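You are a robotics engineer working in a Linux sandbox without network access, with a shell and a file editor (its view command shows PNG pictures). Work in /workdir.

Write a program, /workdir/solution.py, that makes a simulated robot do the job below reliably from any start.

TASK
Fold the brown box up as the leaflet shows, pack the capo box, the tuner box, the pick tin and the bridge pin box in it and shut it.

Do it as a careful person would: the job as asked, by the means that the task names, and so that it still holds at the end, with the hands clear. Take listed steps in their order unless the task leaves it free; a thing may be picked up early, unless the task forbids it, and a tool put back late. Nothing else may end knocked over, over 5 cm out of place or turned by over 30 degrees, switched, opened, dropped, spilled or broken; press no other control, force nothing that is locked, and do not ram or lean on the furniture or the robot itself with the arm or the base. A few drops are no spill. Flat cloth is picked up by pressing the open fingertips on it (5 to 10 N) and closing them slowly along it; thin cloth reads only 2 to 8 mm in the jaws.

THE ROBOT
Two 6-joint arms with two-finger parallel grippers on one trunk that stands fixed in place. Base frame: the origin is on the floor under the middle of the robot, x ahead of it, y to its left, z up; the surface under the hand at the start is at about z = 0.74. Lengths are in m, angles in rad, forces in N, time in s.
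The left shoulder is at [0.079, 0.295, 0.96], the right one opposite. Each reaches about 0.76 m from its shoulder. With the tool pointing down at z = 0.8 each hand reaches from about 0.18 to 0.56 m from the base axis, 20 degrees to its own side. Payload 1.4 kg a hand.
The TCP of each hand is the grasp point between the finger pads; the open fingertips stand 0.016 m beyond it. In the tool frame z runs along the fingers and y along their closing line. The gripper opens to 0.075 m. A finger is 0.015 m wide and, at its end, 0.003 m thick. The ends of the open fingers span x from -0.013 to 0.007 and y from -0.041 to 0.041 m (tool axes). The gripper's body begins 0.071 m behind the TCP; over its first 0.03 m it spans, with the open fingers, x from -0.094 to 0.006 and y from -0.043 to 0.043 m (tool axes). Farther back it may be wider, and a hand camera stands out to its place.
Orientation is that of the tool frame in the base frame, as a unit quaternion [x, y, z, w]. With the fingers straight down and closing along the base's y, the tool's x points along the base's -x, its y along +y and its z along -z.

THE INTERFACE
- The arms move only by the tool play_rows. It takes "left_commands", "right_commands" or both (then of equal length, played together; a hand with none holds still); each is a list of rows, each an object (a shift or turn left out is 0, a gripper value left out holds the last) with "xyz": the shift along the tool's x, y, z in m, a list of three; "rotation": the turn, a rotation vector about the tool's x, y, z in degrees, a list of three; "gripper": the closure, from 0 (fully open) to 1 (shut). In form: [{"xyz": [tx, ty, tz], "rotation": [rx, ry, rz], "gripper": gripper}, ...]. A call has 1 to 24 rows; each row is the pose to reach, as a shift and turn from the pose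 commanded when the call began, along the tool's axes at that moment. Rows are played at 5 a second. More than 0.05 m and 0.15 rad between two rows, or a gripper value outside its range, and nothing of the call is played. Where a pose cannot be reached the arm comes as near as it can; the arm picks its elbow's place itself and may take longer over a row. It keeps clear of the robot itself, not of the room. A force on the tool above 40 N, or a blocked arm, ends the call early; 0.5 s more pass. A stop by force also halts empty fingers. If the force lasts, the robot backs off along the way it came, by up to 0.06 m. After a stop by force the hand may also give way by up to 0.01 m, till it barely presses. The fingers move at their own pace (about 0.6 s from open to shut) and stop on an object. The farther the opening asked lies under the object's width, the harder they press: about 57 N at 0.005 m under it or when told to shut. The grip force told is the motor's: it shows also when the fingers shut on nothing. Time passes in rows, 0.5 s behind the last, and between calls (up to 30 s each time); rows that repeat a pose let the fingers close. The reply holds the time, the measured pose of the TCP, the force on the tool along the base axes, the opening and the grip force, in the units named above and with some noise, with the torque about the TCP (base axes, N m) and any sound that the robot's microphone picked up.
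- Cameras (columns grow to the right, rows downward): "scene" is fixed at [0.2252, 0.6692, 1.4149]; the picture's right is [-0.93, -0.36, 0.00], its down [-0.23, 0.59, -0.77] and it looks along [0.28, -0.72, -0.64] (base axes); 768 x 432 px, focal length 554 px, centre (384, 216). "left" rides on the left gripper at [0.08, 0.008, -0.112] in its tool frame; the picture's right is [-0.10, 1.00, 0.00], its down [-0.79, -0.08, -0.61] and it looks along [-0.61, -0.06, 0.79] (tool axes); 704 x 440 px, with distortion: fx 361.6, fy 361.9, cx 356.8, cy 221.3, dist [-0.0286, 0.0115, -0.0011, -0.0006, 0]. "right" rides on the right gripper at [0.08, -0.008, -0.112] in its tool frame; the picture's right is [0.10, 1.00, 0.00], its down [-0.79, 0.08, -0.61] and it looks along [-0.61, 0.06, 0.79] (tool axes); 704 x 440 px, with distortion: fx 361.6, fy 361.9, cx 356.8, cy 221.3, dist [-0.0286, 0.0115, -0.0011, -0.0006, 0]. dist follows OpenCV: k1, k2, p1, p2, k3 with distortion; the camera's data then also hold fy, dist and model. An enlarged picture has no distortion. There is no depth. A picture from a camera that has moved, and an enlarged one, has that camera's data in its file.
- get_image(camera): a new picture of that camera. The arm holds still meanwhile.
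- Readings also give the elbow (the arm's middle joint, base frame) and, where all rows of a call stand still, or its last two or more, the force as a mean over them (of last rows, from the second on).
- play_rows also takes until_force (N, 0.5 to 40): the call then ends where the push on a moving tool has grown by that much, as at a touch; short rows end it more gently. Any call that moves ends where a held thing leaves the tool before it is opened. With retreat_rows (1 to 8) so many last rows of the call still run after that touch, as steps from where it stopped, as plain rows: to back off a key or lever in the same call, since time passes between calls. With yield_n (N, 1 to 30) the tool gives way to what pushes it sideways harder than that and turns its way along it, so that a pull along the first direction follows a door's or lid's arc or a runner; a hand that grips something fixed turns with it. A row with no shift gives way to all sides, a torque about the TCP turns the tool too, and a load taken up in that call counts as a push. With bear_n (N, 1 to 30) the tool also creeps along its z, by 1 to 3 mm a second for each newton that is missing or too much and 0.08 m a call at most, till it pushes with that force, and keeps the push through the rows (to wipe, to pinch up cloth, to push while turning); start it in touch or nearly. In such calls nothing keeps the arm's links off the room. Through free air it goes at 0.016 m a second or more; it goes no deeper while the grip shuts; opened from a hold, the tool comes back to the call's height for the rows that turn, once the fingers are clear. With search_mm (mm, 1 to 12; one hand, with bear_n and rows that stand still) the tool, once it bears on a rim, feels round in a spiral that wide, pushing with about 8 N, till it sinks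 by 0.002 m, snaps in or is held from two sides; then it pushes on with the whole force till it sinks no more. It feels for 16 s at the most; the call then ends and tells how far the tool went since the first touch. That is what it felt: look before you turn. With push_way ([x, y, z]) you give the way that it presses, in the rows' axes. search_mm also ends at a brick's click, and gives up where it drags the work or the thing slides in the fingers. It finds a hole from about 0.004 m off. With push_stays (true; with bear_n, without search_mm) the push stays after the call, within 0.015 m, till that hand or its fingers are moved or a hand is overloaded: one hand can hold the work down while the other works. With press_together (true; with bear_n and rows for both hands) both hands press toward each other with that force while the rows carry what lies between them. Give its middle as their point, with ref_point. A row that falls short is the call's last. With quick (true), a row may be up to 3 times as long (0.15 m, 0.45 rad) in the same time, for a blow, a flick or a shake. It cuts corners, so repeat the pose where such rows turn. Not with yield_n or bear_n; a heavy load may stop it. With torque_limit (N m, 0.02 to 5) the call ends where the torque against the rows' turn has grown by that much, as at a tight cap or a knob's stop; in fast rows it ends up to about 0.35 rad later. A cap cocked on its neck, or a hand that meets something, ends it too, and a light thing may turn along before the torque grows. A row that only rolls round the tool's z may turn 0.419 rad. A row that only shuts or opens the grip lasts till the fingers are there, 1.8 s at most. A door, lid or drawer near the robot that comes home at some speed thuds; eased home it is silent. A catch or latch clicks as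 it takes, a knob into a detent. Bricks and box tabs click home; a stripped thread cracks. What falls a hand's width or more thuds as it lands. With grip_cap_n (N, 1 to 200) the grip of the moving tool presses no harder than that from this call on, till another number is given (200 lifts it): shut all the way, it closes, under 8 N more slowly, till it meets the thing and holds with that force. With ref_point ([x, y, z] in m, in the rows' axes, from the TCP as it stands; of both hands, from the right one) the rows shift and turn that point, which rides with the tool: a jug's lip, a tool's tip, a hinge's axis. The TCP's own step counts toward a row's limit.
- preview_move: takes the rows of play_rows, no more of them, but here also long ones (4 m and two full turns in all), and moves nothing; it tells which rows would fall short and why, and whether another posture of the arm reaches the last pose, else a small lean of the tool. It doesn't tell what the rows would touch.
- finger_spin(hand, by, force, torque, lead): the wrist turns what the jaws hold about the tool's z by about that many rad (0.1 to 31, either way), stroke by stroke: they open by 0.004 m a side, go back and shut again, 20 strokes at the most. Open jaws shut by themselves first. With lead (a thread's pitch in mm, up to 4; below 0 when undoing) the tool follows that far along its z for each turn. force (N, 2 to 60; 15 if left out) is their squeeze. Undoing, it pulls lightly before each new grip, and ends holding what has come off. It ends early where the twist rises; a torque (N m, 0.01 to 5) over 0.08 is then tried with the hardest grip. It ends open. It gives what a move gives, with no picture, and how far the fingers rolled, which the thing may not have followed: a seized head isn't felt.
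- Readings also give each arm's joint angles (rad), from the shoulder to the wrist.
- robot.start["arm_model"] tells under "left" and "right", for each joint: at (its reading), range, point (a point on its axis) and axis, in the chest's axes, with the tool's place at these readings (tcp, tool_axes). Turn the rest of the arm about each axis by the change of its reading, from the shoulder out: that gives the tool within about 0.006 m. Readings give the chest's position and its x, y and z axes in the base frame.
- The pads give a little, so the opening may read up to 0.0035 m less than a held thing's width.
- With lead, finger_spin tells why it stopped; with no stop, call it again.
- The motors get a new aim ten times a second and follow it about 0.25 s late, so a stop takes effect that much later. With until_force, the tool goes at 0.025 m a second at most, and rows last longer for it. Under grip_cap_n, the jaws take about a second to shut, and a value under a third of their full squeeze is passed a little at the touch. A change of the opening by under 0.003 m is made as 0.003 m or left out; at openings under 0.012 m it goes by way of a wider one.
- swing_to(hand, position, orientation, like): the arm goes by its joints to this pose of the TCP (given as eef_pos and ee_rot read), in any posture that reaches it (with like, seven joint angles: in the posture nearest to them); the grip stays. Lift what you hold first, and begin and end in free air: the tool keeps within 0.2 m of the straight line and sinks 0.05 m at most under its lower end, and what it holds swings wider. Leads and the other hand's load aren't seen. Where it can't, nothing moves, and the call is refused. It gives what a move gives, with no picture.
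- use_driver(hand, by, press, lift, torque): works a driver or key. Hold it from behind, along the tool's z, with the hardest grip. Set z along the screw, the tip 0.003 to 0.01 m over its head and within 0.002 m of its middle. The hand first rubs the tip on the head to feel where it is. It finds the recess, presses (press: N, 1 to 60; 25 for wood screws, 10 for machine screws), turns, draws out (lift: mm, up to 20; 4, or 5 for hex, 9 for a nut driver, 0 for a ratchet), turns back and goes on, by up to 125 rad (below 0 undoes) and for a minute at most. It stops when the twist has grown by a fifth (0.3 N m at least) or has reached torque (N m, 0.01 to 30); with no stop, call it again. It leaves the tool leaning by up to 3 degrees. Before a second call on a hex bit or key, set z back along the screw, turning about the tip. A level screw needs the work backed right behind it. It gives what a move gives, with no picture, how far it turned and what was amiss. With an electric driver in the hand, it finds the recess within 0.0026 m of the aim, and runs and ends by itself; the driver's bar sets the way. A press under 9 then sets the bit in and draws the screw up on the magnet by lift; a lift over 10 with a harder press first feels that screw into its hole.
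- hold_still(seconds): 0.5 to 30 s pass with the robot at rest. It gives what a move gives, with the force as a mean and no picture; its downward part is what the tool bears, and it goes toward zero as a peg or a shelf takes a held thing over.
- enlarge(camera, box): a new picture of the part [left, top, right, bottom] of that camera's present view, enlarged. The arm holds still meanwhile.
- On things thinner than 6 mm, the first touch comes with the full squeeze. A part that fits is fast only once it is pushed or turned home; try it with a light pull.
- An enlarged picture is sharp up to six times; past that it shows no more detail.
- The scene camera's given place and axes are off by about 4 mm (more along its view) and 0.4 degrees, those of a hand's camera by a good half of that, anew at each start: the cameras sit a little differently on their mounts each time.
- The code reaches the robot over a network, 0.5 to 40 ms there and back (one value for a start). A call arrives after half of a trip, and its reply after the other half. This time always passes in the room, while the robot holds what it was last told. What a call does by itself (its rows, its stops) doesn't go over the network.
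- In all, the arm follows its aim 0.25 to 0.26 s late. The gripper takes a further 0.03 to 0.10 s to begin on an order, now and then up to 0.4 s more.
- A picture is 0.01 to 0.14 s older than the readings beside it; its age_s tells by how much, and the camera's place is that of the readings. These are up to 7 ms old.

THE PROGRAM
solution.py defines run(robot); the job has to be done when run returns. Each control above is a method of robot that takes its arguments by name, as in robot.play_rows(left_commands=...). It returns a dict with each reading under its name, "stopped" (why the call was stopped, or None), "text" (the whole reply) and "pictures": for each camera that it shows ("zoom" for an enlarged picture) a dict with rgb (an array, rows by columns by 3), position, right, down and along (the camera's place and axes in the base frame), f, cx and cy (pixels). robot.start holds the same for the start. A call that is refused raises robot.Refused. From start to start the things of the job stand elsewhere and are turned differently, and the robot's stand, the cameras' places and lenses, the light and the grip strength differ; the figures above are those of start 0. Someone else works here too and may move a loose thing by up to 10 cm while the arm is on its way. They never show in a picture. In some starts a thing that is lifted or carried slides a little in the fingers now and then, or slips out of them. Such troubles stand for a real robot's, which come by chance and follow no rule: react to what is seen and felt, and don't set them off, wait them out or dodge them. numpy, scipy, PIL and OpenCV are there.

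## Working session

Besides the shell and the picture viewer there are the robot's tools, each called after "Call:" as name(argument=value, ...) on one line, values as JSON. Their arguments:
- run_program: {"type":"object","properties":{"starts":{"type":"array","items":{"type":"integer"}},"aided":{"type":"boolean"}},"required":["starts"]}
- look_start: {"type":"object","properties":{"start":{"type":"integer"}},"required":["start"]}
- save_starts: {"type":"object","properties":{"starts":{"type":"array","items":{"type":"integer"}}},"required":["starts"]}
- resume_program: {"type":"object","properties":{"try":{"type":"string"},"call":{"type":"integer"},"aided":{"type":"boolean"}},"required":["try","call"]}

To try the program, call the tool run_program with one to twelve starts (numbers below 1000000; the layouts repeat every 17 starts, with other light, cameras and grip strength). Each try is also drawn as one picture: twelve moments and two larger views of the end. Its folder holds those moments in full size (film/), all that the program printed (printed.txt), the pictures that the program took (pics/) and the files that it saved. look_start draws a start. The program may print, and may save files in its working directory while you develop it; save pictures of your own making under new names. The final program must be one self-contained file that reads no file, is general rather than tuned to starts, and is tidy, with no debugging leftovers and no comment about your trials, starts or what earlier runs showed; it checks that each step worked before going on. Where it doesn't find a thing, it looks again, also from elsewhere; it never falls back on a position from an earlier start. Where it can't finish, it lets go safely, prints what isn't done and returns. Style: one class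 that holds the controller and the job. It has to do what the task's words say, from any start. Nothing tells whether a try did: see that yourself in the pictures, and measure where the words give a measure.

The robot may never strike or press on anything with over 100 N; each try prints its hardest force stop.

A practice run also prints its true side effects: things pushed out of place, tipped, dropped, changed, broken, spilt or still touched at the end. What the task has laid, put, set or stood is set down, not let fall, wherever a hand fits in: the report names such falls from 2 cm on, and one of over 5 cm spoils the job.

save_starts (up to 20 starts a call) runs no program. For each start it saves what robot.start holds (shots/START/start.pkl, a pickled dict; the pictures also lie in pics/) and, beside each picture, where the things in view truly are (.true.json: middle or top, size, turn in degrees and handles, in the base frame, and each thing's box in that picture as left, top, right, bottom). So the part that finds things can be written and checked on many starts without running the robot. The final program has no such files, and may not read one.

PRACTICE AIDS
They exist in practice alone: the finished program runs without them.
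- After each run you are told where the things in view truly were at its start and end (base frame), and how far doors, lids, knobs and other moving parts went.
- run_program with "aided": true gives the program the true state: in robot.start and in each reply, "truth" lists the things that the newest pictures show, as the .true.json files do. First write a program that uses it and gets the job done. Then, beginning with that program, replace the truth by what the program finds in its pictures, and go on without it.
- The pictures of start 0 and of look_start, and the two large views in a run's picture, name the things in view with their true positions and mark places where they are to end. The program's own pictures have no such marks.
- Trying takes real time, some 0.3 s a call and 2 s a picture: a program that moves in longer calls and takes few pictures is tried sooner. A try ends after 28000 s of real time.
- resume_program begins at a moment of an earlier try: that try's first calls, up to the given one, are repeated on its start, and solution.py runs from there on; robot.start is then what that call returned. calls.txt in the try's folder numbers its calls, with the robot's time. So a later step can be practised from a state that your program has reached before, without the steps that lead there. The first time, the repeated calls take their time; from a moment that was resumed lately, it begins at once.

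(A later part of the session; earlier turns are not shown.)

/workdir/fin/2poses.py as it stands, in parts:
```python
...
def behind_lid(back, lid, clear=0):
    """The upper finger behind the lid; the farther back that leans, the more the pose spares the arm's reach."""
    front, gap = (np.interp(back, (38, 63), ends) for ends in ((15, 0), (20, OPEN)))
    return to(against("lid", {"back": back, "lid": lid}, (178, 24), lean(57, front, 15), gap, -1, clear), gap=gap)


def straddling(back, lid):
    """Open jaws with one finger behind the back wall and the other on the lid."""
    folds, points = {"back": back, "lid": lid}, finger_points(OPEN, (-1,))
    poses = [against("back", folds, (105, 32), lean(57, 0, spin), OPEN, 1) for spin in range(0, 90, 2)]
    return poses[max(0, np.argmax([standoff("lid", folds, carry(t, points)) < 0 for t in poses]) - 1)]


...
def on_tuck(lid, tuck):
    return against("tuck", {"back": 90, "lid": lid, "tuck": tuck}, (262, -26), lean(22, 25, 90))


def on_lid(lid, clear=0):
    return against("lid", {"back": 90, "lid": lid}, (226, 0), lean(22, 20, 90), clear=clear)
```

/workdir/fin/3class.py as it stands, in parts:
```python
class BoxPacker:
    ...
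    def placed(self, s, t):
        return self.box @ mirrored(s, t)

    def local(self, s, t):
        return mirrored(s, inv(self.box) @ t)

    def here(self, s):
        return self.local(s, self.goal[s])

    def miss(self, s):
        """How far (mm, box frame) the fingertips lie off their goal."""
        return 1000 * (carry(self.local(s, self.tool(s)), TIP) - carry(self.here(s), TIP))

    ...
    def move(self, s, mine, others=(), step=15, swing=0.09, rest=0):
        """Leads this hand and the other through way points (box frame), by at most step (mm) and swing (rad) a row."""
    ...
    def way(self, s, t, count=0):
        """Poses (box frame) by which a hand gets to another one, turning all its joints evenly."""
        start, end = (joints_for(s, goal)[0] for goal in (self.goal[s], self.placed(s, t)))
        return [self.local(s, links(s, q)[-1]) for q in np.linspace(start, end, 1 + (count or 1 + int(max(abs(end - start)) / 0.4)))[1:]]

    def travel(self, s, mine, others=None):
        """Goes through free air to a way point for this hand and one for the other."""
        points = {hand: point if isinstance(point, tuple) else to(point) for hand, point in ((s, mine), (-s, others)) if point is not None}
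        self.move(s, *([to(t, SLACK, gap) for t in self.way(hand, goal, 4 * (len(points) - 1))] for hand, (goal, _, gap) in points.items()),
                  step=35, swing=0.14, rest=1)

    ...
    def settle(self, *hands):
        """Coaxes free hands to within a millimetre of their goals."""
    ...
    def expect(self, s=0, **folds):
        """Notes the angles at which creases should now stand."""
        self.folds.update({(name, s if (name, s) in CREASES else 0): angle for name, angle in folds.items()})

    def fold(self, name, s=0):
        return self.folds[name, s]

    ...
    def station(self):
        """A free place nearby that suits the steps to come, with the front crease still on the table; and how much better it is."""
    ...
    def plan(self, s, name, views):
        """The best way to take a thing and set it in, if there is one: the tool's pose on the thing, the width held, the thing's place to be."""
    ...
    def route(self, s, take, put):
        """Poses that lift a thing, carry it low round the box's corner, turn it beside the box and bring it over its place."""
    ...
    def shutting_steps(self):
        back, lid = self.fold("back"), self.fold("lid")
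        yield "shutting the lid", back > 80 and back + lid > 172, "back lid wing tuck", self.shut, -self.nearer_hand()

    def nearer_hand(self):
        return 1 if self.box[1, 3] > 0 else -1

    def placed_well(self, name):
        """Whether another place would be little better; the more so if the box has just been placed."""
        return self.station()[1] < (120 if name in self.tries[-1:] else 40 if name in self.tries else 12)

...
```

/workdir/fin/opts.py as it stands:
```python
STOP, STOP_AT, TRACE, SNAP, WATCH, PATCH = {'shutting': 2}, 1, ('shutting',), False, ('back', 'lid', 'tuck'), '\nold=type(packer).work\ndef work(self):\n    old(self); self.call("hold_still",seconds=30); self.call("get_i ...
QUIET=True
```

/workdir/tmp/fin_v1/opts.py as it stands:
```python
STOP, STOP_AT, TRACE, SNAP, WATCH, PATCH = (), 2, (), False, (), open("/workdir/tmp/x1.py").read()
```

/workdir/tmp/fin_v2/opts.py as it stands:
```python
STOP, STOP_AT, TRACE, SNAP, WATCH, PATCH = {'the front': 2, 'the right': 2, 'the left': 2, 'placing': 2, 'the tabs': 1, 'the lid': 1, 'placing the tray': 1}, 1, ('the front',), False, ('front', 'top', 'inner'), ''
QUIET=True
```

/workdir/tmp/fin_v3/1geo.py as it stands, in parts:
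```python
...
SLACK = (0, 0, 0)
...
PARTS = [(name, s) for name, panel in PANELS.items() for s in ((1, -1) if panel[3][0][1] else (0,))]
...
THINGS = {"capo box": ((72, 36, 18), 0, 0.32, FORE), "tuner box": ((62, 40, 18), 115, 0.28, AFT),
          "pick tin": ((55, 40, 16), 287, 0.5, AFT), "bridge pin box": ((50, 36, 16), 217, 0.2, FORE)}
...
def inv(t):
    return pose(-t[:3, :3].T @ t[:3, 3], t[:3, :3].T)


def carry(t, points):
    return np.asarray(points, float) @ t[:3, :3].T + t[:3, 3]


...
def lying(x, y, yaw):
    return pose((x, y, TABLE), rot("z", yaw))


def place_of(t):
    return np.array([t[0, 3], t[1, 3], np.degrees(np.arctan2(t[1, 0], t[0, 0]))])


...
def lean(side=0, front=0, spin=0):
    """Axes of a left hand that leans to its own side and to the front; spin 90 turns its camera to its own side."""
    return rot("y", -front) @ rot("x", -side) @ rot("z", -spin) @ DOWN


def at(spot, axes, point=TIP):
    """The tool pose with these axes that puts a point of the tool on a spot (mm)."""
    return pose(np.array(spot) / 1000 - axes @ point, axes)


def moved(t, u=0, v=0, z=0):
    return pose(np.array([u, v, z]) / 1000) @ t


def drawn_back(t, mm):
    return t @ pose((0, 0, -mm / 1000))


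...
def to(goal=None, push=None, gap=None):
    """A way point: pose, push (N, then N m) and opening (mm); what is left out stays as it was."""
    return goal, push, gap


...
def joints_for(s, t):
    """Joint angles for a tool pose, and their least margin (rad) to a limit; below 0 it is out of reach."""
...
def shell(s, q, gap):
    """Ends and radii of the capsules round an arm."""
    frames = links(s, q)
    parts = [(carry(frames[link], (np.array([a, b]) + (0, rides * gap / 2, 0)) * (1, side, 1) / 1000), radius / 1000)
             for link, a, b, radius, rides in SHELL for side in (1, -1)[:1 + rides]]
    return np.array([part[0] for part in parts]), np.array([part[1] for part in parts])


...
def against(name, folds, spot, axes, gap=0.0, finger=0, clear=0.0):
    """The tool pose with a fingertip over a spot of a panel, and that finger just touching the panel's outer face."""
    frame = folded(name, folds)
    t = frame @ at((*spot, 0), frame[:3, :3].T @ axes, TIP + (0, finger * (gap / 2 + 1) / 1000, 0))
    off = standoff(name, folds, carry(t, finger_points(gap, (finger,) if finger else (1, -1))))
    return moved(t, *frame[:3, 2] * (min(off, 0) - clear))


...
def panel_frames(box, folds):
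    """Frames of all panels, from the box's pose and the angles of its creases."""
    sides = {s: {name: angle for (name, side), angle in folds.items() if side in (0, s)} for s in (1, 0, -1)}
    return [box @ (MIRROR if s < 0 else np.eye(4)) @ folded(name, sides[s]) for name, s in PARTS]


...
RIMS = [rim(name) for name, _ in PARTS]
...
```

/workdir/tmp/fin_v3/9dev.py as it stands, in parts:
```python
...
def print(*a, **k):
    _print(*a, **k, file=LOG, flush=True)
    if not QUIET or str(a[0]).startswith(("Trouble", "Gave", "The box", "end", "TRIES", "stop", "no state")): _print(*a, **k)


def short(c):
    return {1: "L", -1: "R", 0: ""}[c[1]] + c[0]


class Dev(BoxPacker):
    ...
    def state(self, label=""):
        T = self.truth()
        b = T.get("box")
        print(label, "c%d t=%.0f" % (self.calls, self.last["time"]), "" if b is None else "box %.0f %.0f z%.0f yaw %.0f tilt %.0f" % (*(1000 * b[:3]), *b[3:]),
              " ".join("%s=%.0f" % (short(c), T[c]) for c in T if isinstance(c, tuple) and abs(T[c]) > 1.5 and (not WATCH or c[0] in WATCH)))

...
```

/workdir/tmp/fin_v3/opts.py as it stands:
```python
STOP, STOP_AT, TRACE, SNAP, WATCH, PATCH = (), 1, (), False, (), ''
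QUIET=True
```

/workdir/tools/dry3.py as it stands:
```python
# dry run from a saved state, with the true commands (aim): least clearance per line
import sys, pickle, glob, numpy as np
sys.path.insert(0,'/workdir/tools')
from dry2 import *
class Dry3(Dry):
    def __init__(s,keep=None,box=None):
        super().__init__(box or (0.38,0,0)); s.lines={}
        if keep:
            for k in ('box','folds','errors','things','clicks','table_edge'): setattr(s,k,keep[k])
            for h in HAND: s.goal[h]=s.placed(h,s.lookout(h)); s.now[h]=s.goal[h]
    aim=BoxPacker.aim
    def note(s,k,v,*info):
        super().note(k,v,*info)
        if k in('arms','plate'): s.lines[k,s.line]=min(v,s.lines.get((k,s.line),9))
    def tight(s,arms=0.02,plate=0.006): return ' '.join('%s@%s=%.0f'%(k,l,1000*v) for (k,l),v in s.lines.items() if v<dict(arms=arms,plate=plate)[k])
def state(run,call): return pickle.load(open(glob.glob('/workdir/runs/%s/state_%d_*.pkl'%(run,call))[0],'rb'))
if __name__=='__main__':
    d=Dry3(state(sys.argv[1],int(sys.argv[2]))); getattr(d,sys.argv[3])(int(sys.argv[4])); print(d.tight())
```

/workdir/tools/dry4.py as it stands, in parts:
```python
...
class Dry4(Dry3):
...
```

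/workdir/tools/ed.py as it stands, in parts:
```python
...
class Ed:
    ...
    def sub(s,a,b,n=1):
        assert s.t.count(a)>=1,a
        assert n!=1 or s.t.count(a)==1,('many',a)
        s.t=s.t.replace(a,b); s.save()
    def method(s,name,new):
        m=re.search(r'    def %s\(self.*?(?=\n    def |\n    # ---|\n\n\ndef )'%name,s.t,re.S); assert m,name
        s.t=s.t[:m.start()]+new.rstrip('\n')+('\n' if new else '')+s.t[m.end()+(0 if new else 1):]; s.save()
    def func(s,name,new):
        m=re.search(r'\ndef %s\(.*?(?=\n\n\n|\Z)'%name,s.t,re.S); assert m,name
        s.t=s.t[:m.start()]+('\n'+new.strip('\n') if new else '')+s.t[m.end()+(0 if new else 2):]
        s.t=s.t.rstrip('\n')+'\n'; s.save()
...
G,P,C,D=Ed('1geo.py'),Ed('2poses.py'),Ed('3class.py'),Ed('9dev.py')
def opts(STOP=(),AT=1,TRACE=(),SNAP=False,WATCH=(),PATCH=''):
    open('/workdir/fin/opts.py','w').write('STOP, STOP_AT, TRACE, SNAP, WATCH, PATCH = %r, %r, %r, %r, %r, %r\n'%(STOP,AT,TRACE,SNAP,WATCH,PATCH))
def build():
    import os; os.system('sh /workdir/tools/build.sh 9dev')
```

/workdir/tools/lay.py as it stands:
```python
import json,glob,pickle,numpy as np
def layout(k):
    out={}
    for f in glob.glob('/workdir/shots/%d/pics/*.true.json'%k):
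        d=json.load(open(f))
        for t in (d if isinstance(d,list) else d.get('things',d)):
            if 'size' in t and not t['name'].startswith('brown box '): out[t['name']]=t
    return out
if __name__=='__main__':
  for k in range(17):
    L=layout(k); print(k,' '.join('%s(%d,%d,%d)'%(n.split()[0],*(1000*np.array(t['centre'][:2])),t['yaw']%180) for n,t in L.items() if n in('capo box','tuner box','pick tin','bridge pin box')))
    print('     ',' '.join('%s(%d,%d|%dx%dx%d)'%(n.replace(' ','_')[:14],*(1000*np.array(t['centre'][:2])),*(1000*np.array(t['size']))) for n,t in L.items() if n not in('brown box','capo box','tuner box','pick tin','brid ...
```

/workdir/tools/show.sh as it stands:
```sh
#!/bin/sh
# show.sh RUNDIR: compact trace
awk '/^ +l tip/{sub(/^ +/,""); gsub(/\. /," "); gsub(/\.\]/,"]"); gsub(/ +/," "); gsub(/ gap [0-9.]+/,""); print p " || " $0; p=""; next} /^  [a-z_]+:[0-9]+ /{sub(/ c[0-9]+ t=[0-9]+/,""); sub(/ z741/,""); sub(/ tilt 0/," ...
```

```bash
cd /workdir; cat > /tmp/t.py <<'E'
import sys; sys.path.insert(0,'/workdir/tools')
from dry4 import *
np.set_printoptions(suppress=True,precision=2)
def lidpoints(d):
    return np.vstack([carry(F,r[0]) for F,r,p in zip(panel_frames(d.box,d.folds),RIMS,PARTS) if p[0] in('lid','wing','tuck')])
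def gapto(d,s,t,gap):
    P=lidpoints(d); (ab,r)=shell(s,joints_for(s,t)[0],gap); a,b=ab[:,0],ab[:,1]; u=b-a
    k=np.clip(((P[:,None]-a)*u).sum(-1)/(u*u).sum(-1),0,1); D=np.linalg.norm(P[:,None]-a-k[...,None]*u,axis=-1)-r
    i,j=np.unravel_index(D.argmin(),D.shape); return int(1000*D[i,j]),int(j),(1000*carry(inv(d.box),P[i])).round().tolist()
for run,c,name,p,tilt,flip in (('118_start38',362,'pick tin',(.510,.211,71),15,-90),('118_start45',339,'pick tin',(.565,.180,12),20,-90),('118_start45',311,'tuner box',(.561,-.169,-2),20,90)):
    d=Dry4(state(run,c)); d.tries=[name]; d.things[name]=lying(*p),THINGS[name][0]; s=1 if p[1]>0 else -1
    hold,width,slot=d.plan(s,name,[]); take,put=d.local(s,d.things[name][0]@hold),d.local(s,slot@hold)
    print(run,name,(d.things[name][0]@hold)[:3,2],place_of(inv(d.box)@slot),put[:3,0])
    for t in [drawn_back(take,70),take,*d.route(s,take,put),put,drawn_back(put,25),moved(drawn_back(put,25),z=70)]: print('   ',(1000*t[:3,3]).round(),t[:3,0],gapto(d,s,d.placed(s,t),width))
    d.goal[s]=d.placed(s,moved(drawn_back(put,25),z=70))
    for t in d.way(s,at((0, 30, 135), lean(0, 8, 90))): print('  >',(1000*t[:3,3]).round(),t[:3,0],gapto(d,s,d.placed(s,t),75))
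E
python3 /tmp/t.py
```

```text
118_start38 pick tin [ 0.  0. -1.] [ 0.02  0.04 90.  ] [0. 1. 0.]
    [110. 181.  87.] [0.32 0.95 0.  ] (-8, 4, [107.0, 82.0, 150.0])
    [110. 181.  17.] [0.32 0.95 0.  ] (-6, 4, [105.0, 82.0, 80.0])
    [110. 181.  47.] [0.32 0.95 0.  ] (-7, 4, [106.0, 82.0, 110.0])
    [110. 181.  47.] [0.32 0.95 0.  ] (-7, 4, [106.0, 82.0, 110.0])
    [ 78. 179.  48.] [0.32 0.95 0.  ] (-2, 4, [71.0, 78.0, 108.0])
    [ 47. 178.  48.] [0.32 0.95 0.  ] (8, 4, [71.0, 78.0, 108.0])
    [ 16. 176.  49.] [0.24 0.97 0.  ] (20, 11, [82.0, 65.0, 178.0])
    [-15. 175.  50.] [0.16 0.99 0.  ] (30, 11, [80.0, 61.0, 180.0])
    [-15. 175.  50.] [0.08 1.   0.  ] (28, 11, [80.0, 61.0, 180.0])
    [-15. 175.  50.] [0. 1. 0.] (26, 11, [80.0, 61.0, 180.0])
    [-15. 175.  78.] [0. 1. 0.] (41, 4, [72.0, 78.0, 132.0])
    [23. 40. 78.] [0. 1. 0.] (14, 6, [80.0, -3.0, 180.0])
    [23. 40. 20.] [0. 1. 0.] (-32, 11, [80.0, -43.0, 180.0])
    [23. 40. 45.] [0. 1. 0.] (-8, 11, [80.0, -43.0, 180.0])
    [ 23.  40. 115.] [0. 1. 0.] (10, 4, [80.0, 41.0, 180.0])
  > [ -2.  30. 150.] [-0.  1.  0.] (32, 2, [80.0, -23.0, 180.0])
118_start45 pick tin [ 0.33  0.07 -0.94] [  0.02   0.04 -90.  ] [-0.    0.94 -0.34]
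    [141. 201.  84.] [-0.92 -0.2  -0.34] (70, 5, [115.0, 82.0, 143.0])
    [165. 206.  18.] [-0.92 -0.2  -0.34] (83, 9, [75.0, 80.0, 98.0])
    [165. 206.  48.] [-0.92 -0.2  -0.34] (81, 5, [111.0, 82.0, 109.0])
    [165. 206.  48.] [-0.92 -0.2  -0.34] (81, 5, [111.0, 82.0, 109.0])
    [120. 199.  48.] [-0.92 -0.2  -0.34] (66, 5, [111.0, 82.0, 105.0])
    [ 75. 191.  49.] [-0.92 -0.2  -0.34] (62, 5, [76.0, 80.0, 106.0])
    [ 30. 183.  50.] [-0.91  0.22 -0.34] (42, 5, [86.0, 80.0, 141.0])
    [-15. 175.  51.] [-0.73  0.59 -0.34] (57, 5, [79.0, 80.0, 134.0])
    [-15. 175.  51.] [-0.41  0.85 -0.34] (50, 4, [79.0, 80.0, 134.0])
    [-15. 175.  51.] [-0.    0.94 -0.34] (55, 4, [79.0, 80.0, 134.0])
    [-15. 175.  79.] [-0.    0.94 -0.34] (63, 4, [82.0, 80.0, 140.0])
    [23. 43. 79.] [-0.    0.94 -0.34] (13, 4, [79.0, 80.0, 134.0])
    [23. 43. 21.] [-0.    0.94 -0.34] (-11, 11, [92.0, 17.0, 182.0])
    [23. 52. 44.] [-0.    0.94 -0.34] (6, 4, [75.0, 80.0, 98.0])
    [ 23.  52. 114.] [-0.    0.94 -0.34] (22, 4, [92.0, 45.0, 182.0])
  > [ -2.  29. 150.] [-0.  1.  0.] (45, 2, [92.0, -27.0, 182.0])
118_start45 tuner box [ 0.34 -0.01 -0.94] [ 0.02 -0.04 90.  ] [-0.    0.94 -0.34]
    [137. 141.  85.] [-0.94 -0.03 -0.34] (13, 4, [109.0, -82.0, 144.0])
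    [161. 142.  19.] [-0.94 -0.03 -0.34] (29, 4, [105.0, -82.0, 80.0])
    [161. 142.  49.] [-0.94 -0.03 -0.34] (28, 4, [107.0, -82.0, 109.0])
    [161. 165.  49.] [-0.94 -0.03 -0.34] (46, 4, [107.0, -82.0, 109.0])
    [117. 167.  49.] [-0.94 -0.03 -0.34] (39, 4, [107.0, -82.0, 112.0])
    [ 73. 170.  50.] [-0.94 -0.03 -0.34] (42, 6, [91.0, -80.0, 145.0])
    [ 29. 172.  51.] [-0.88  0.34 -0.34] (26, 4, [80.0, -80.0, 141.0])
    [-15. 175.  52.] [-0.67  0.66 -0.34] (57, 4, [73.0, -79.0, 134.0])
    [-15. 175.  52.] [-0.37  0.87 -0.34] (46, 5, [73.0, -79.0, 134.0])
    [-15. 175.  52.] [ 0.    0.94 -0.34] (51, 5, [73.0, -79.0, 134.0])
    [-15. 175.  80.] [ 0.    0.94 -0.34] (58, 5, [76.0, -79.0, 140.0])
    [23. 40. 80.] [-0.    0.94 -0.34] (10, 5, [73.0, -79.0, 134.0])
    [23. 40. 22.] [-0.    0.94 -0.34] (-16, 11, [83.0, -19.0, 182.0])
    [23. 48. 45.] [-0.    0.94 -0.34] (3, 5, [71.0, -79.0, 102.0])
    [ 23.  48. 115.] [-0.    0.94 -0.34] (14, 5, [83.0, -47.0, 182.0])
  > [ -2.  30. 150.] [-0.  1.  0.] (36, 1, [83.0, -31.0, 182.0])
```

```bash
cd /workdir; python3 - <<'E'
import sys; sys.path.insert(0,'/workdir/tools')
from ed import *
P.func('before_tuck','''
def before_tuck(u):
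    """The shut fingers as a wall for the tuck's edge, with the lid two thirds down; they overhang, and rise onto the tuck's face."""
    z, side, front = (np.interp(u, (-84, -70, -60), values) for values in ((75, 83, 86), (42, 42, 36), (-20, -18, 0)))
    return at((u, -22, z), lean(side, front, 90))
''')
C.method('shut','''    def shut(self, s):
        """This hand brings back wall and lid over; the other stops the box, guides the tuck in and presses the lid down."""
        stop, (first, _, gap) = against("front", {"front": 90}, (-104, -28), lean(22, 35, 90)), behind_lid(self.fold("back"), self.fold("lid"), 8)
        self.travel(s, to(moved(first, u=-5, v=100, z=10), gap=gap), to(moved(stop, u=-20, z=60), gap=0))
        self.move(s, [first], [moved(stop, u=-8), stop], step=20)
        self.settle(-s)
        self.move(s, [behind_lid(48, 45), behind_lid(55, 50), behind_lid(63, 55)], rest=1)
        for back, lid, force, down in ((75, 48, 2, 1), (90, 44, 5, 1), (90, 67, 5, 2.5)):
            self.move(s, [to(straddling(back, lid), (-force, 0, -down))], [to(push=(force, 0, 0))], rest=1)
        self.move(s, [to(push=(-1.5, 0, -2.5))], [to(push=SLACK), moved(stop, u=-27, z=15), before_tuck(-102)], swing=0.14)
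        self.settle(-s)
        self.guide_tuck(s)
        self.move(-s, [on_lid(74, 8), on_lid(82), to(on_lid(89), (0, 0, -1))], [to(), to(push=SLACK), moved(self.here(s), z=20)], rest=2)
        if self.miss(-s)[2] > 1:
            self.move(-s, [to(push=(0, 0, -4))], rest=2)
        self.move(-s, [to(push=SLACK), on_lid(90, 50)], [moved(self.here(s), v=30, z=50)])
        self.expect(back=89, lid=91)

    def guide_tuck(self, s):
        """This hand lowers the lid while the other keeps the tuck turned in; each pushes harder by what it falls short."""
        steps = [(before_tuck(-84), 2, 67, 3), (before_tuck(-70), 3.5, 67, 3.5), (before_tuck(-60), 4, 68, 4), (on_tuck(66, 96), 4.5, 70, 5),
                 (on_tuck(72, 96), 4.5, 76, 5.5), (on_tuck(77, 96), 4.5, 81, 5.5)] + [(on_tuck(78, 96), 4.5, 83, 5.5)] * 3
        extra = np.zeros((2, 3))
        for goal, force, lid, down in steps:
            guiding, lowering = extra + ((force, 0, 0), (-force, 0, -down))
            self.move(-s, [to(moved(goal, z=2 * max(0, self.miss(s)[2])), guiding)], [to(straddling(90, lid), lowering)], swing=0.14, rest=1)
            extra = np.clip(extra - np.array([self.miss(-s), self.miss(s)]) * (0.2, 0, 0.2), -6, 6)
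            if lid - self.miss(s)[2] > 80:
                break
        self.move(-s, [to(moved(self.here(-s), u=-15), SLACK), moved(self.here(-s), u=-35, z=12), moved(self.here(-s), u=-35, z=50)],
                  [to(push=(-1.5, 0, 0.8 * lowering[2]))], step=20)
''')
C.method('shutting_steps','''    def shutting_steps(self):
        back, lid, s = self.fold("back"), self.fold("lid"), self.nearer_hand()
        shut, failures = back > 80 and back + lid > 172, self.tries.count("shutting the lid")
        yield "placing the full box", shut or self.placed_well("placing the full box", 30), "", self.shift, s
        yield "the tuck anew", shut or self.tries.count("the tuck anew") >= failures, "back lid tuck", self.fold_tuck, -s
        yield "shutting the lid", shut, "back lid wing tuck", self.shut, -s
''')
C.method('placed_well','''    def placed_well(self, name, gain=12):
        """Whether another place would be little better; the more so if the box has just been placed."""
        return self.station()[1] < (120 if name in self.tries[-1:] else 40 if name in self.tries else gain)
''')
opts({'shutting':3},1,('shutting',),False,('back','lid','tuck'))
open('/workdir/fin/opts.py','a').write('QUIET=True\n')
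build()
E
```

```text
(no output)
```

Call:
resume_program(try="118_start38", call=418, aided=true)

```text
start 38: the program ran to its end; ended at 824 s after 97 calls; force stops 0; side effects: none; picture: runs/125_start38/film.png
truly, at the start (base frame, m): brown box middle [0.331, 0.044, 0.741], turned -97.0 degrees; capo box middle [0.36, 0.24, 0.749], turned 56.0 degrees; brown box inside top [0.333, 0.044, 0.743], turned -97.0 degrees; tuner box middle [0.347, -0.192, 0.749], turned 51.0 degrees; pick tin middle [0.51, 0.216, 0.748], turned 73.0 degrees; bridge pin box middle [0.484, -0.191, 0.748], turned -86.0 degrees; brown box right front ear middle [0.225, -0.053, 0.741], turned to -0.0 degrees (shut 90.0, open 0.0); brown box right side middle [0.318, -0.065, 0.741], turned to 0.0 degrees (shut 90.0, open 0.0); brown box left side middle [0.345, 0.152, 0.741], turned to 0.0 degrees (shut 90.0, open 0.0); brown box left front ear middle [0.251, 0.163, 0.741], turned to -0.0 degrees (shut 90.0, open 0.0); brown box front wall middle [0.24, 0.055, 0.741], turned to -0.0 degrees (shut 90.0, open 0.0); brown box wall top middle [0.215, 0.058, 0.741], turned to -0.0 degrees (shut 90.0, open 0.0); brown box right back ear middle [0.409, -0.075, 0.741], turned to 0.0 degrees (shut 90.0, open 0.0); brown box left back ear middle [0.435, 0.141, 0.741], turned to 0.0 degrees (shut 90.0, open 0.0); brown box inner wall middle [0.189, 0.061, 0.741], turned to 0.0 degrees (shut 90.0, open 0.0); brown box back wall middle [0.423, 0.033, 0.741], turned to -0.0 degrees (shut 90.0, open 0.0)
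truly, at the end (base frame, m): brown box middle [0.376, 0.05, 0.741], turned -93.0 degrees; capo box middle [0.353, 0.085, 0.752], turned -95.0 degrees; brown box inside top [0.378, 0.05, 0.743], turned -93.0 degrees; tuner box middle [0.4, 0.016, 0.752], turned 88.0 degrees; pick tin middle [0.405, 0.09, 0.751], turned -93.0 degrees; bridge pin box middle [0.346, 0.006, 0.751], turned -92.0 degrees; brown box right lid wing middle [0.47, -0.037, 0.836], turned to 87.1 degrees (shut 90.0, open 0.0); brown box left lid wing middle [0.477, 0.128, 0.836], turned to 89.4 degrees (shut 90.0, open 0.0); brown box right side middle [0.372, -0.036, 0.764], turned to 88.9 degrees (shut 90.0, open 0.0); brown box left side middle [0.38, 0.137, 0.764], turned to 88.9 degrees (shut 90.0, open 0.0); brown box left front ear middle [0.313, 0.112, 0.765], turned to 89.6 degrees (shut 90.0, open 0.0); brown box right front ear middle [0.307, -0.005, 0.765], turned to 89.6 degrees (shut 90.0, open 0.0); brown box wall top middle [0.31, 0.054, 0.787], turned to 78.6 degrees (shut 90.0, open 0.0); brown box lid flap middle [0.485, 0.045, 0.907], turned to 53.2 degrees (shut 90.0, open 0.0); brown box right back ear middle [0.44, -0.014, 0.764], turned to 87.4 degrees (shut 90.0, open 0.0); brown box inner wall middle [0.314, 0.053, 0.766], turned to 100.3 degrees (shut 90.0, open 0.0)
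truly, parts that move: brown box right front ear turns from 90 (shut) to 0 (open) degrees: -0 at the start, -0 to 90.6 on the way, 89.6 at the end; brown box right side turns from 90 (shut) to 0 (open) degrees: 0 at the start, 0 to 89 on the way, 88.9 at the end; brown box left side turns from 90 (shut) to 0 (open) degrees: 0 at the start, 0 to 89.5 on the way, 88.9 at the end; brown box left front ear turns from 90 (shut) to 0 (open) degrees: -0 at the start, -0 to 90 on the way, 89.6 at the end; brown box front wall turns from 90 (shut) to 0 (open) degrees: -0 at the start, -0 to 90.5 on the way, 89.5 at the end; brown box wall top turns from 90 (shut) to 0 (open) degrees: -0 at the start, -0 to 84.1 on the way, 78.6 at the end; brown box right back ear turns from 90 (shut) to 0 (open) degrees: 0 at the start, 0 to 90.6 on the way, 87.4 at the end; brown box left back ear turns from 90 (shut) to 0 (open) degrees: 0 at the start, 0 to 89.5 on the way, 85.9 at the end
stop before shutting the lid
end c515 t=824 box 376 50 z741 yaw -3 tilt 0 tuck=53
TRIES {'packing the pick tin': 2, 'shutting the lid': 3, 'the tuck anew': 2} troubles ('packing the pick tin',)
```

```bash
cd /workdir; tools/show.sh 125_start38 | tail -n +8
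```

```text
  shut:1238 box 396 44 yaw -4 lid=54 back=91 tuck=44 || l tip [-73 -27 36] err [0 1 0] | r tip [53 13 68] err [-2 -2 4]
  shut:1238 box 396 44 yaw -4 lid=63 tuck=44 back=91 || l tip [-73 -27 36] err [0 1 0] | r tip [42 17 59] err [-2 -2 1]
  shut:1239 box 395 44 yaw -4 tuck=48 lid=66 back=89 || l tip [-101 -20 75] err [ 1 2 -0] | r tip [44 19 57] err [-0 0 -0]
  guide_tuck:1255 box 395 44 yaw -4 tuck=55 lid=70 back=86 || l tip [-85 -23 75] err [-1 -1 -0] | r tip [45 19 57] err [ 1 0 -1]
  guide_tuck:1255 box 394 44 yaw -5 tuck=73 lid=70 back=85 || l tip [-66 -22 82] err [ 4 0 -1] | r tip [45 21 56] err [ 0 1 -1]
  guide_tuck:1255 box 394 44 yaw -5 tuck=69 lid=73 back=85 || l tip [-58 -25 89] err [ 2 -3 3] | r tip [44 21 55] err [-0 2 -2]
  guide_tuck:1255 box 384 46 yaw -7 lid=77 tuck=51 back=89 || l tip [-47 -32 86] err [10 -6 8] | r tip [29 25 45] err [-15 5 -12]
  guide_tuck:1259 box 383 46 yaw -8 lid=77 back=90 tuck=51 || l tip [-85 -32 130] err [ 7 -6 2] | r tip [27 24 45] err [-17 4 -12]
  shut:1242 box 383 46 yaw -8 lid=89 tuck=33 back=87 || l tip [-42 3 57] err [1 3 5] | r tip [41 17 75] err [-3 -2 -2]
  shut:1244 box 383 46 yaw -8 lid=89 tuck=28 back=87 || l tip [-42 3 57] err [1 3 4] | r tip [40 18 74] err [-3 -2 -2]
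  shut:1245 box 383 46 yaw -8 tuck=40 lid=69 || l tip [-38 -0 101] err [ 5 -0 -0] | r tip [ 40 48 121] err [-3 -2 -5]
  look[444] t=720 box 379 39 -8 off -4 -7 -1 top=63(84) back=50 lid=51 tuck=40 Lwing=93(90) Rwing=85(88)
== the tuck anew -1
  look[456] t=748 box 384 38 -8 off -1 -8 -1 top=62(82) back=28 lid=48 tuck=10
== placing the full box +1
  look[471] t=762 box 375 44 -3 off -3 -7 -1 top=61(82) tuck=10(53)
== shutting the lid -1
  travel:765 box 378 51 yaw -2 lid=47 tuck=53 || l tip [-96 -30 96] err [-2 -2 -0] | r tip [171 131 67] err [-2 1 -5]
  shut:1234 box 378 51 yaw -2 lid=47 tuck=53 back=26 || l tip [-75 -23 33] err [-1 5 -3] | r tip [173 30 64] err [-5 0 1]
  shut:1236 box 377 50 yaw -3 lid=57 back=53 || l tip [-77 -28 34] err [-3 -0 -3] | r tip [87 45 71] err [12 1 1]
  shut:1238 box 377 50 yaw -3 lid=56 back=62 || l tip [-77 -28 34] err [-3 0 -2] | r tip [78 13 69] err [5 0 5]
  shut:1238 box 377 50 z742 yaw -3 lid=54 back=90 tuck=53 || l tip [-74 -28 35] err [-1 -0 -1] | r tip [52 13 66] err [-4 -1 1]
  shut:1238 box 377 50 z742 yaw -3 lid=64 tuck=53 back=90 || l tip [-75 -29 36] err [-1 -1 -1] | r tip [40 18 58] err [-4 -1 0]
  shut:1239 box 378 50 yaw -3 tuck=53 lid=68 back=89 || l tip [-93 -22 72] err [ 9 -0 -3] | r tip [43 20 56] err [-1 1 -2]
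  guide_tuck:1255 box 377 50 yaw -3 tuck=59 lid=70 back=87 || l tip [-81 -25 76] err [ 3 -3 1] | r tip [43 20 56] err [-1 1 -2]
  guide_tuck:1255 box 377 50 yaw -3 tuck=71 lid=72 back=85 || l tip [-64 -24 83] err [ 6 -2 0] | r tip [43 20 55] err [-1 1 -2]
  guide_tuck:1255 box 376 50 yaw -4 tuck=66 lid=74 back=85 || l tip [-62 -25 86] err [-2 -3 -0] | r tip [43 20 55] err [-1 1 -2]
  guide_tuck:1255 box 376 50 yaw -4 tuck=55 lid=80 back=86 || l tip [-59 -28 80] err [-2 -2 2] | r tip [40 22 49] err [-4 2 -7]
  guide_tuck:1255 box 377 50 yaw -4 tuck=53 lid=85 back=86 || l tip [-62 -27 66] err [-2 -1 1] | r tip [38 25 45] err [-3 3 -9]
  guide_tuck:1259 box 376 50 yaw -4 lid=84 back=87 tuck=53 || l tip [-93 -27 116] err [ 2 -1 1] | r tip [38 25 44] err [-3 3 -9]
  shut:1242 box 376 50 yaw -4 tuck=29 lid=89 back=87 || l tip [-41 4 58] err [2 4 5] | r tip [41 23 70] err [ 0 1 -4]
  shut:1244 box 376 50 yaw -4 tuck=21 lid=90 back=87 || l tip [-40 5 56] err [3 5 3] | r tip [42 23 71] err [ 1 1 -3]
  shut:1245 box 376 50 yaw -4 tuck=39 lid=71 || l tip [-37 1 100] err [ 6 1 -1] | r tip [ 40 50 117] err [-1 -2 -7]
  look[500] t=801 box 370 43 -4 off -6 -7 -0 top=61(82) back=50 lid=50 tuck=42 Lwing=95(89) Rwing=83(88)
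== the tuck anew -1
  look[512] t=824 box 372 44 -3 off -4 -6 -0 top=60(79) back=36 lid=47 tuck=53
stop before shutting the lid
end c515 t=824 box 376 50 z741 yaw -3 tilt 0 tuck=53
TRIES {'packing the pick tin': 2, 'shutting the lid': 3, 'the tuck anew': 2} troubles ('packing the pick tin',)
```

```bash
cd /workdir; python3 - <<'E'
import sys; sys.path.insert(0,'/workdir/tools')
from ed import *
P.func('before_tuck','''
def shoehorn(u, z):
    """The shut fingers as a wall for the tuck's edge to slide down on; it overhangs while the tuck still points at it."""
    side, front = (np.interp(u, (-86, -72, -56), angles) for angles in ((42, 36, 25), (-20, -10, 10)))
    return at((u, -22, z), lean(side, front, 90))
''')
P.func('on_tuck','')
C.sub('moved(stop, u=-27, z=15), before_tuck(-102)]','moved(stop, u=-27, z=15), shoehorn(-104, 66)]')
C.sub('(90, 67, 5, 2.5))','(90, 66, 5, 2.5))')
C.method('guide_tuck','''    def guide_tuck(self, s):
        """This hand lowers the lid while the other keeps the tuck turned in; each pushes harder by what it falls short."""
        steps = [(-86, 67, 1.5, 66, 3), (-72, 66, 3, 66, 4), (-62, 64, 4, 66, 5), (-55, 62, 4, 69, 6), (-55, 57, 4, 75, 7)] + [(-56, 53, 4, 81, 7)] * 5
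        extra = np.zeros((2, 3))
        for u, z, force, lid, down in steps:
            guiding, lowering = extra + ((force, 0, 0), (-force, 0, -down))
            self.move(-s, [to(shoehorn(u, z), guiding)], [to(straddling(90, lid), lowering)], swing=0.14, rest=1)
            extra = np.clip(extra - np.array([self.miss(-s), self.miss(s)]) * (0.2, 0, 0.2), -8, 8)
            if lid - self.miss(s)[2] > 79:
                break
        self.move(-s, [to(moved(self.here(-s), u=-12, z=5), SLACK), moved(self.here(-s), u=-35, z=15), moved(self.here(-s), u=-35, z=50)],
                  [to(push=(-1.5, 0, -4.5))], step=20)
''')
C.method('shutting_steps','''    def shutting_steps(self):
        back, lid, s = self.fold("back"), self.fold("lid"), self.nearer_hand()
        shut, failures, anew = back > 80 and back + lid > 172, self.tries.count("shutting the lid"), self.tries.count("the tuck anew")
        yield "placing the full box", shut or self.placed_well("placing the full box", 30), "", self.shift, s
        yield "the tuck anew", shut or anew >= (failures if self.fold("tuck") < 30 else failures // 3), "back lid", self.fold_tuck, -s
        yield "the front wall anew", shut or self.tries.count("the front wall anew") >= anew, "", self.square_front, s
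        yield "shutting the lid", shut, "back lid wing tuck", self.shut, -s
''')
opts({'shutting':2,'the tuck anew':1,'placing the full':2},1,('shutting',),False,('back','lid','tuck'))
open('/workdir/fin/opts.py','a').write('QUIET=True\n')
build()
E
```

```text
(no output)
```

Call:
resume_program(try="118_start38", call=418, aided=true)

```text
start 38: the program ran to its end; ended at 723 s after 33 calls; force stops 0; side effects: none; picture: runs/126_start38/film.png
truly, at the start (base frame, m): brown box middle [0.331, 0.044, 0.741], turned -97.0 degrees; capo box middle [0.36, 0.24, 0.749], turned 56.0 degrees; brown box inside top [0.333, 0.044, 0.743], turned -97.0 degrees; tuner box middle [0.347, -0.192, 0.749], turned 51.0 degrees; pick tin middle [0.51, 0.216, 0.748], turned 73.0 degrees; bridge pin box middle [0.484, -0.191, 0.748], turned -86.0 degrees; brown box right front ear middle [0.225, -0.053, 0.741], turned to -0.0 degrees (shut 90.0, open 0.0); brown box right side middle [0.318, -0.065, 0.741], turned to 0.0 degrees (shut 90.0, open 0.0); brown box left side middle [0.345, 0.152, 0.741], turned to 0.0 degrees (shut 90.0, open 0.0); brown box left front ear middle [0.251, 0.163, 0.741], turned to -0.0 degrees (shut 90.0, open 0.0); brown box front wall middle [0.24, 0.055, 0.741], turned to -0.0 degrees (shut 90.0, open 0.0); brown box wall top middle [0.215, 0.058, 0.741], turned to -0.0 degrees (shut 90.0, open 0.0); brown box right back ear middle [0.409, -0.075, 0.741], turned to 0.0 degrees (shut 90.0, open 0.0); brown box left back ear middle [0.435, 0.141, 0.741], turned to 0.0 degrees (shut 90.0, open 0.0); brown box inner wall middle [0.189, 0.061, 0.741], turned to 0.0 degrees (shut 90.0, open 0.0); brown box back wall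 middle [0.423, 0.033, 0.741], turned to -0.0 degrees (shut 90.0, open 0.0)
truly, at the end (base frame, m): brown box middle [0.394, 0.044, 0.741], turned -95.0 degrees; capo box middle [0.37, 0.08, 0.752], turned -95.0 degrees; brown box right lid wing middle [0.391, -0.038, 0.771], turned to 88.1 degrees (shut 90.0, open 0.0); brown box left lid wing middle [0.405, 0.126, 0.771], turned to 89.5 degrees (shut 90.0, open 0.0); brown box right side middle [0.386, -0.042, 0.764], turned to 89.0 degrees (shut 90.0, open 0.0); brown box left side middle [0.401, 0.131, 0.764], turned to 89.1 degrees (shut 90.0, open 0.0); brown box left front ear middle [0.333, 0.108, 0.764], turned to 89.6 degrees (shut 90.0, open 0.0); brown box right front ear middle [0.323, -0.008, 0.765], turned to 89.6 degrees (shut 90.0, open 0.0); brown box wall top middle [0.328, 0.05, 0.787], turned to 83.8 degrees (shut 90.0, open 0.0); brown box lid middle [0.401, 0.044, 0.788], turned to 91.5 degrees (shut 90.0, open 0.0); brown box lid flap middle [0.336, 0.049, 0.771], turned to 87.7 degrees (shut 90.0, open 0.0); brown box inner wall middle [0.332, 0.05, 0.765], turned to 95.2 degrees (shut 90.0, open 0.0); brown box front wall middle [0.325, 0.05, 0.764], turned to 89.4 degrees (shut 90.0, open 0.0); brown box back wall middle [0.464, 0.038, 0.764], turned to 87.0 degrees (shut 90.0, open 0.0); fret brush middle [0.442, 0.367, 0.76], turned -6.0 degrees; graphite bottle middle [0.512, 0.347, 0.769], turned -90.0 degrees
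truly, parts that move: brown box right front ear turns from 90 (shut) to 0 (open) degrees: -0 at the start, -0 to 90.6 on the way, 89.6 at the end; brown box right side turns from 90 (shut) to 0 (open) degrees: 0 at the start, 0 to 89 on the way, 89 at the end; brown box left side turns from 90 (shut) to 0 (open) degrees: 0 at the start, 0 to 89.2 on the way, 89.1 at the end; brown box left front ear turns from 90 (shut) to 0 (open) degrees: -0 at the start, -0 to 89.7 on the way, 89.6 at the end; brown box front wall turns from 90 (shut) to 0 (open) degrees: -0 at the start, -0 to 90.2 on the way, 89.4 at the end; brown box wall top turns from 90 (shut) to 0 (open) degrees: -0 at the start, -0 to 84.1 on the way, 83.8 at the end; brown box right back ear turns from 90 (shut) to 0 (open) degrees: 0 at the start, 0 to 90.3 on the way, 89.3 at the end; brown box left back ear turns from 90 (shut) to 0 (open) degrees: 0 at the start, 0 to 85.4 on the way, 85.4 at the end
The box is folded, packed and shut.
end c451 t=723 box 394 44 z741 yaw -5 tilt 0 lid=92 tuck=88
TRIES {'packing the pick tin': 2} troubles ('packing the pick tin',)
```

```bash
cd /workdir; tools/show.sh 126_start38 | tail -n +9
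```

```text
  shut:1234 box 395 45 yaw -4 lid=62 tuck=44 back=90 || l tip [-73 -26 36] err [ 0 2 -0] | r tip [43 17 60] err [-2 -1 1]
  shut:1235 box 395 44 yaw -4 tuck=52 lid=65 back=89 || l tip [-100 -23 66] err [ 4 -1 -0] | r tip [44 19 57] err [-1 1 -1]
  guide_tuck:1250 box 394 44 yaw -4 tuck=60 lid=68 back=86 || l tip [-87 -24 67] err [-1 -2 0] | r tip [46 20 56] err [ 1 1 -2]
  guide_tuck:1250 box 394 45 yaw -5 tuck=75 lid=69 back=85 || l tip [-78 -21 60] err [-6 1 -6] | r tip [46 20 56] err [ 1 1 -2]
  guide_tuck:1250 box 394 45 yaw -5 tuck=97 lid=67 back=84 || l tip [-58 -19 59] err [ 4 3 -5] | r tip [46 19 59] err [1 1 1]
  guide_tuck:1250 box 394 45 yaw -5 tuck=100 lid=68 back=84 || l tip [-55 -19 57] err [-0 3 -5] | r tip [44 19 60] err [ 1 -0 4]
  guide_tuck:1250 box 394 45 yaw -5 tuck=106 lid=72 back=86 || l tip [-54 -20 57] err [ 1 2 -0] | r tip [41 22 57] err [0 0 3]
  guide_tuck:1250 box 394 45 yaw -5 tuck=104 lid=79 back=86 || l tip [-56 -22 55] err [-0 0 2] | r tip [37 24 52] err [-1 1 1]
  guide_tuck:1254 box 394 45 yaw -5 lid=82 back=86 tuck=92 || l tip [-87 -24 103] err [ 4 -2 0] | r tip [38 26 51] err [0 2 0]
  shut:1238 box 394 44 yaw -5 tuck=88 lid=91 back=87 || l tip [-45 -1 55] err [-2 -1 2] | r tip [40 25 68] err [ 1 1 -2]
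  shut:1240 box 394 44 yaw -5 tuck=88 lid=92 back=87 || l tip [-45 -1 53] err [-3 -1 -0] | r tip [40 24 69] err [ 2 1 -2]
  shut:1241 box 394 44 yaw -5 tuck=88 lid=92 || l tip [-42 -4 101] err [ 1 -4 -0] | r tip [ 38 50 116] err [ 0 -4 -4]
  look[448] t=723 box 389 36 -6 off -5 -8 -1 top=65(84) back=88 lid=96(92) tuck=63(88) Lwing=98(90) Rwing=76(88)
The box is folded, packed and shut.
end c451 t=723 box 394 44 z741 yaw -5 tilt 0 lid=92 tuck=88
TRIES {'packing the pick tin': 2} troubles ('packing the pick tin',)
```

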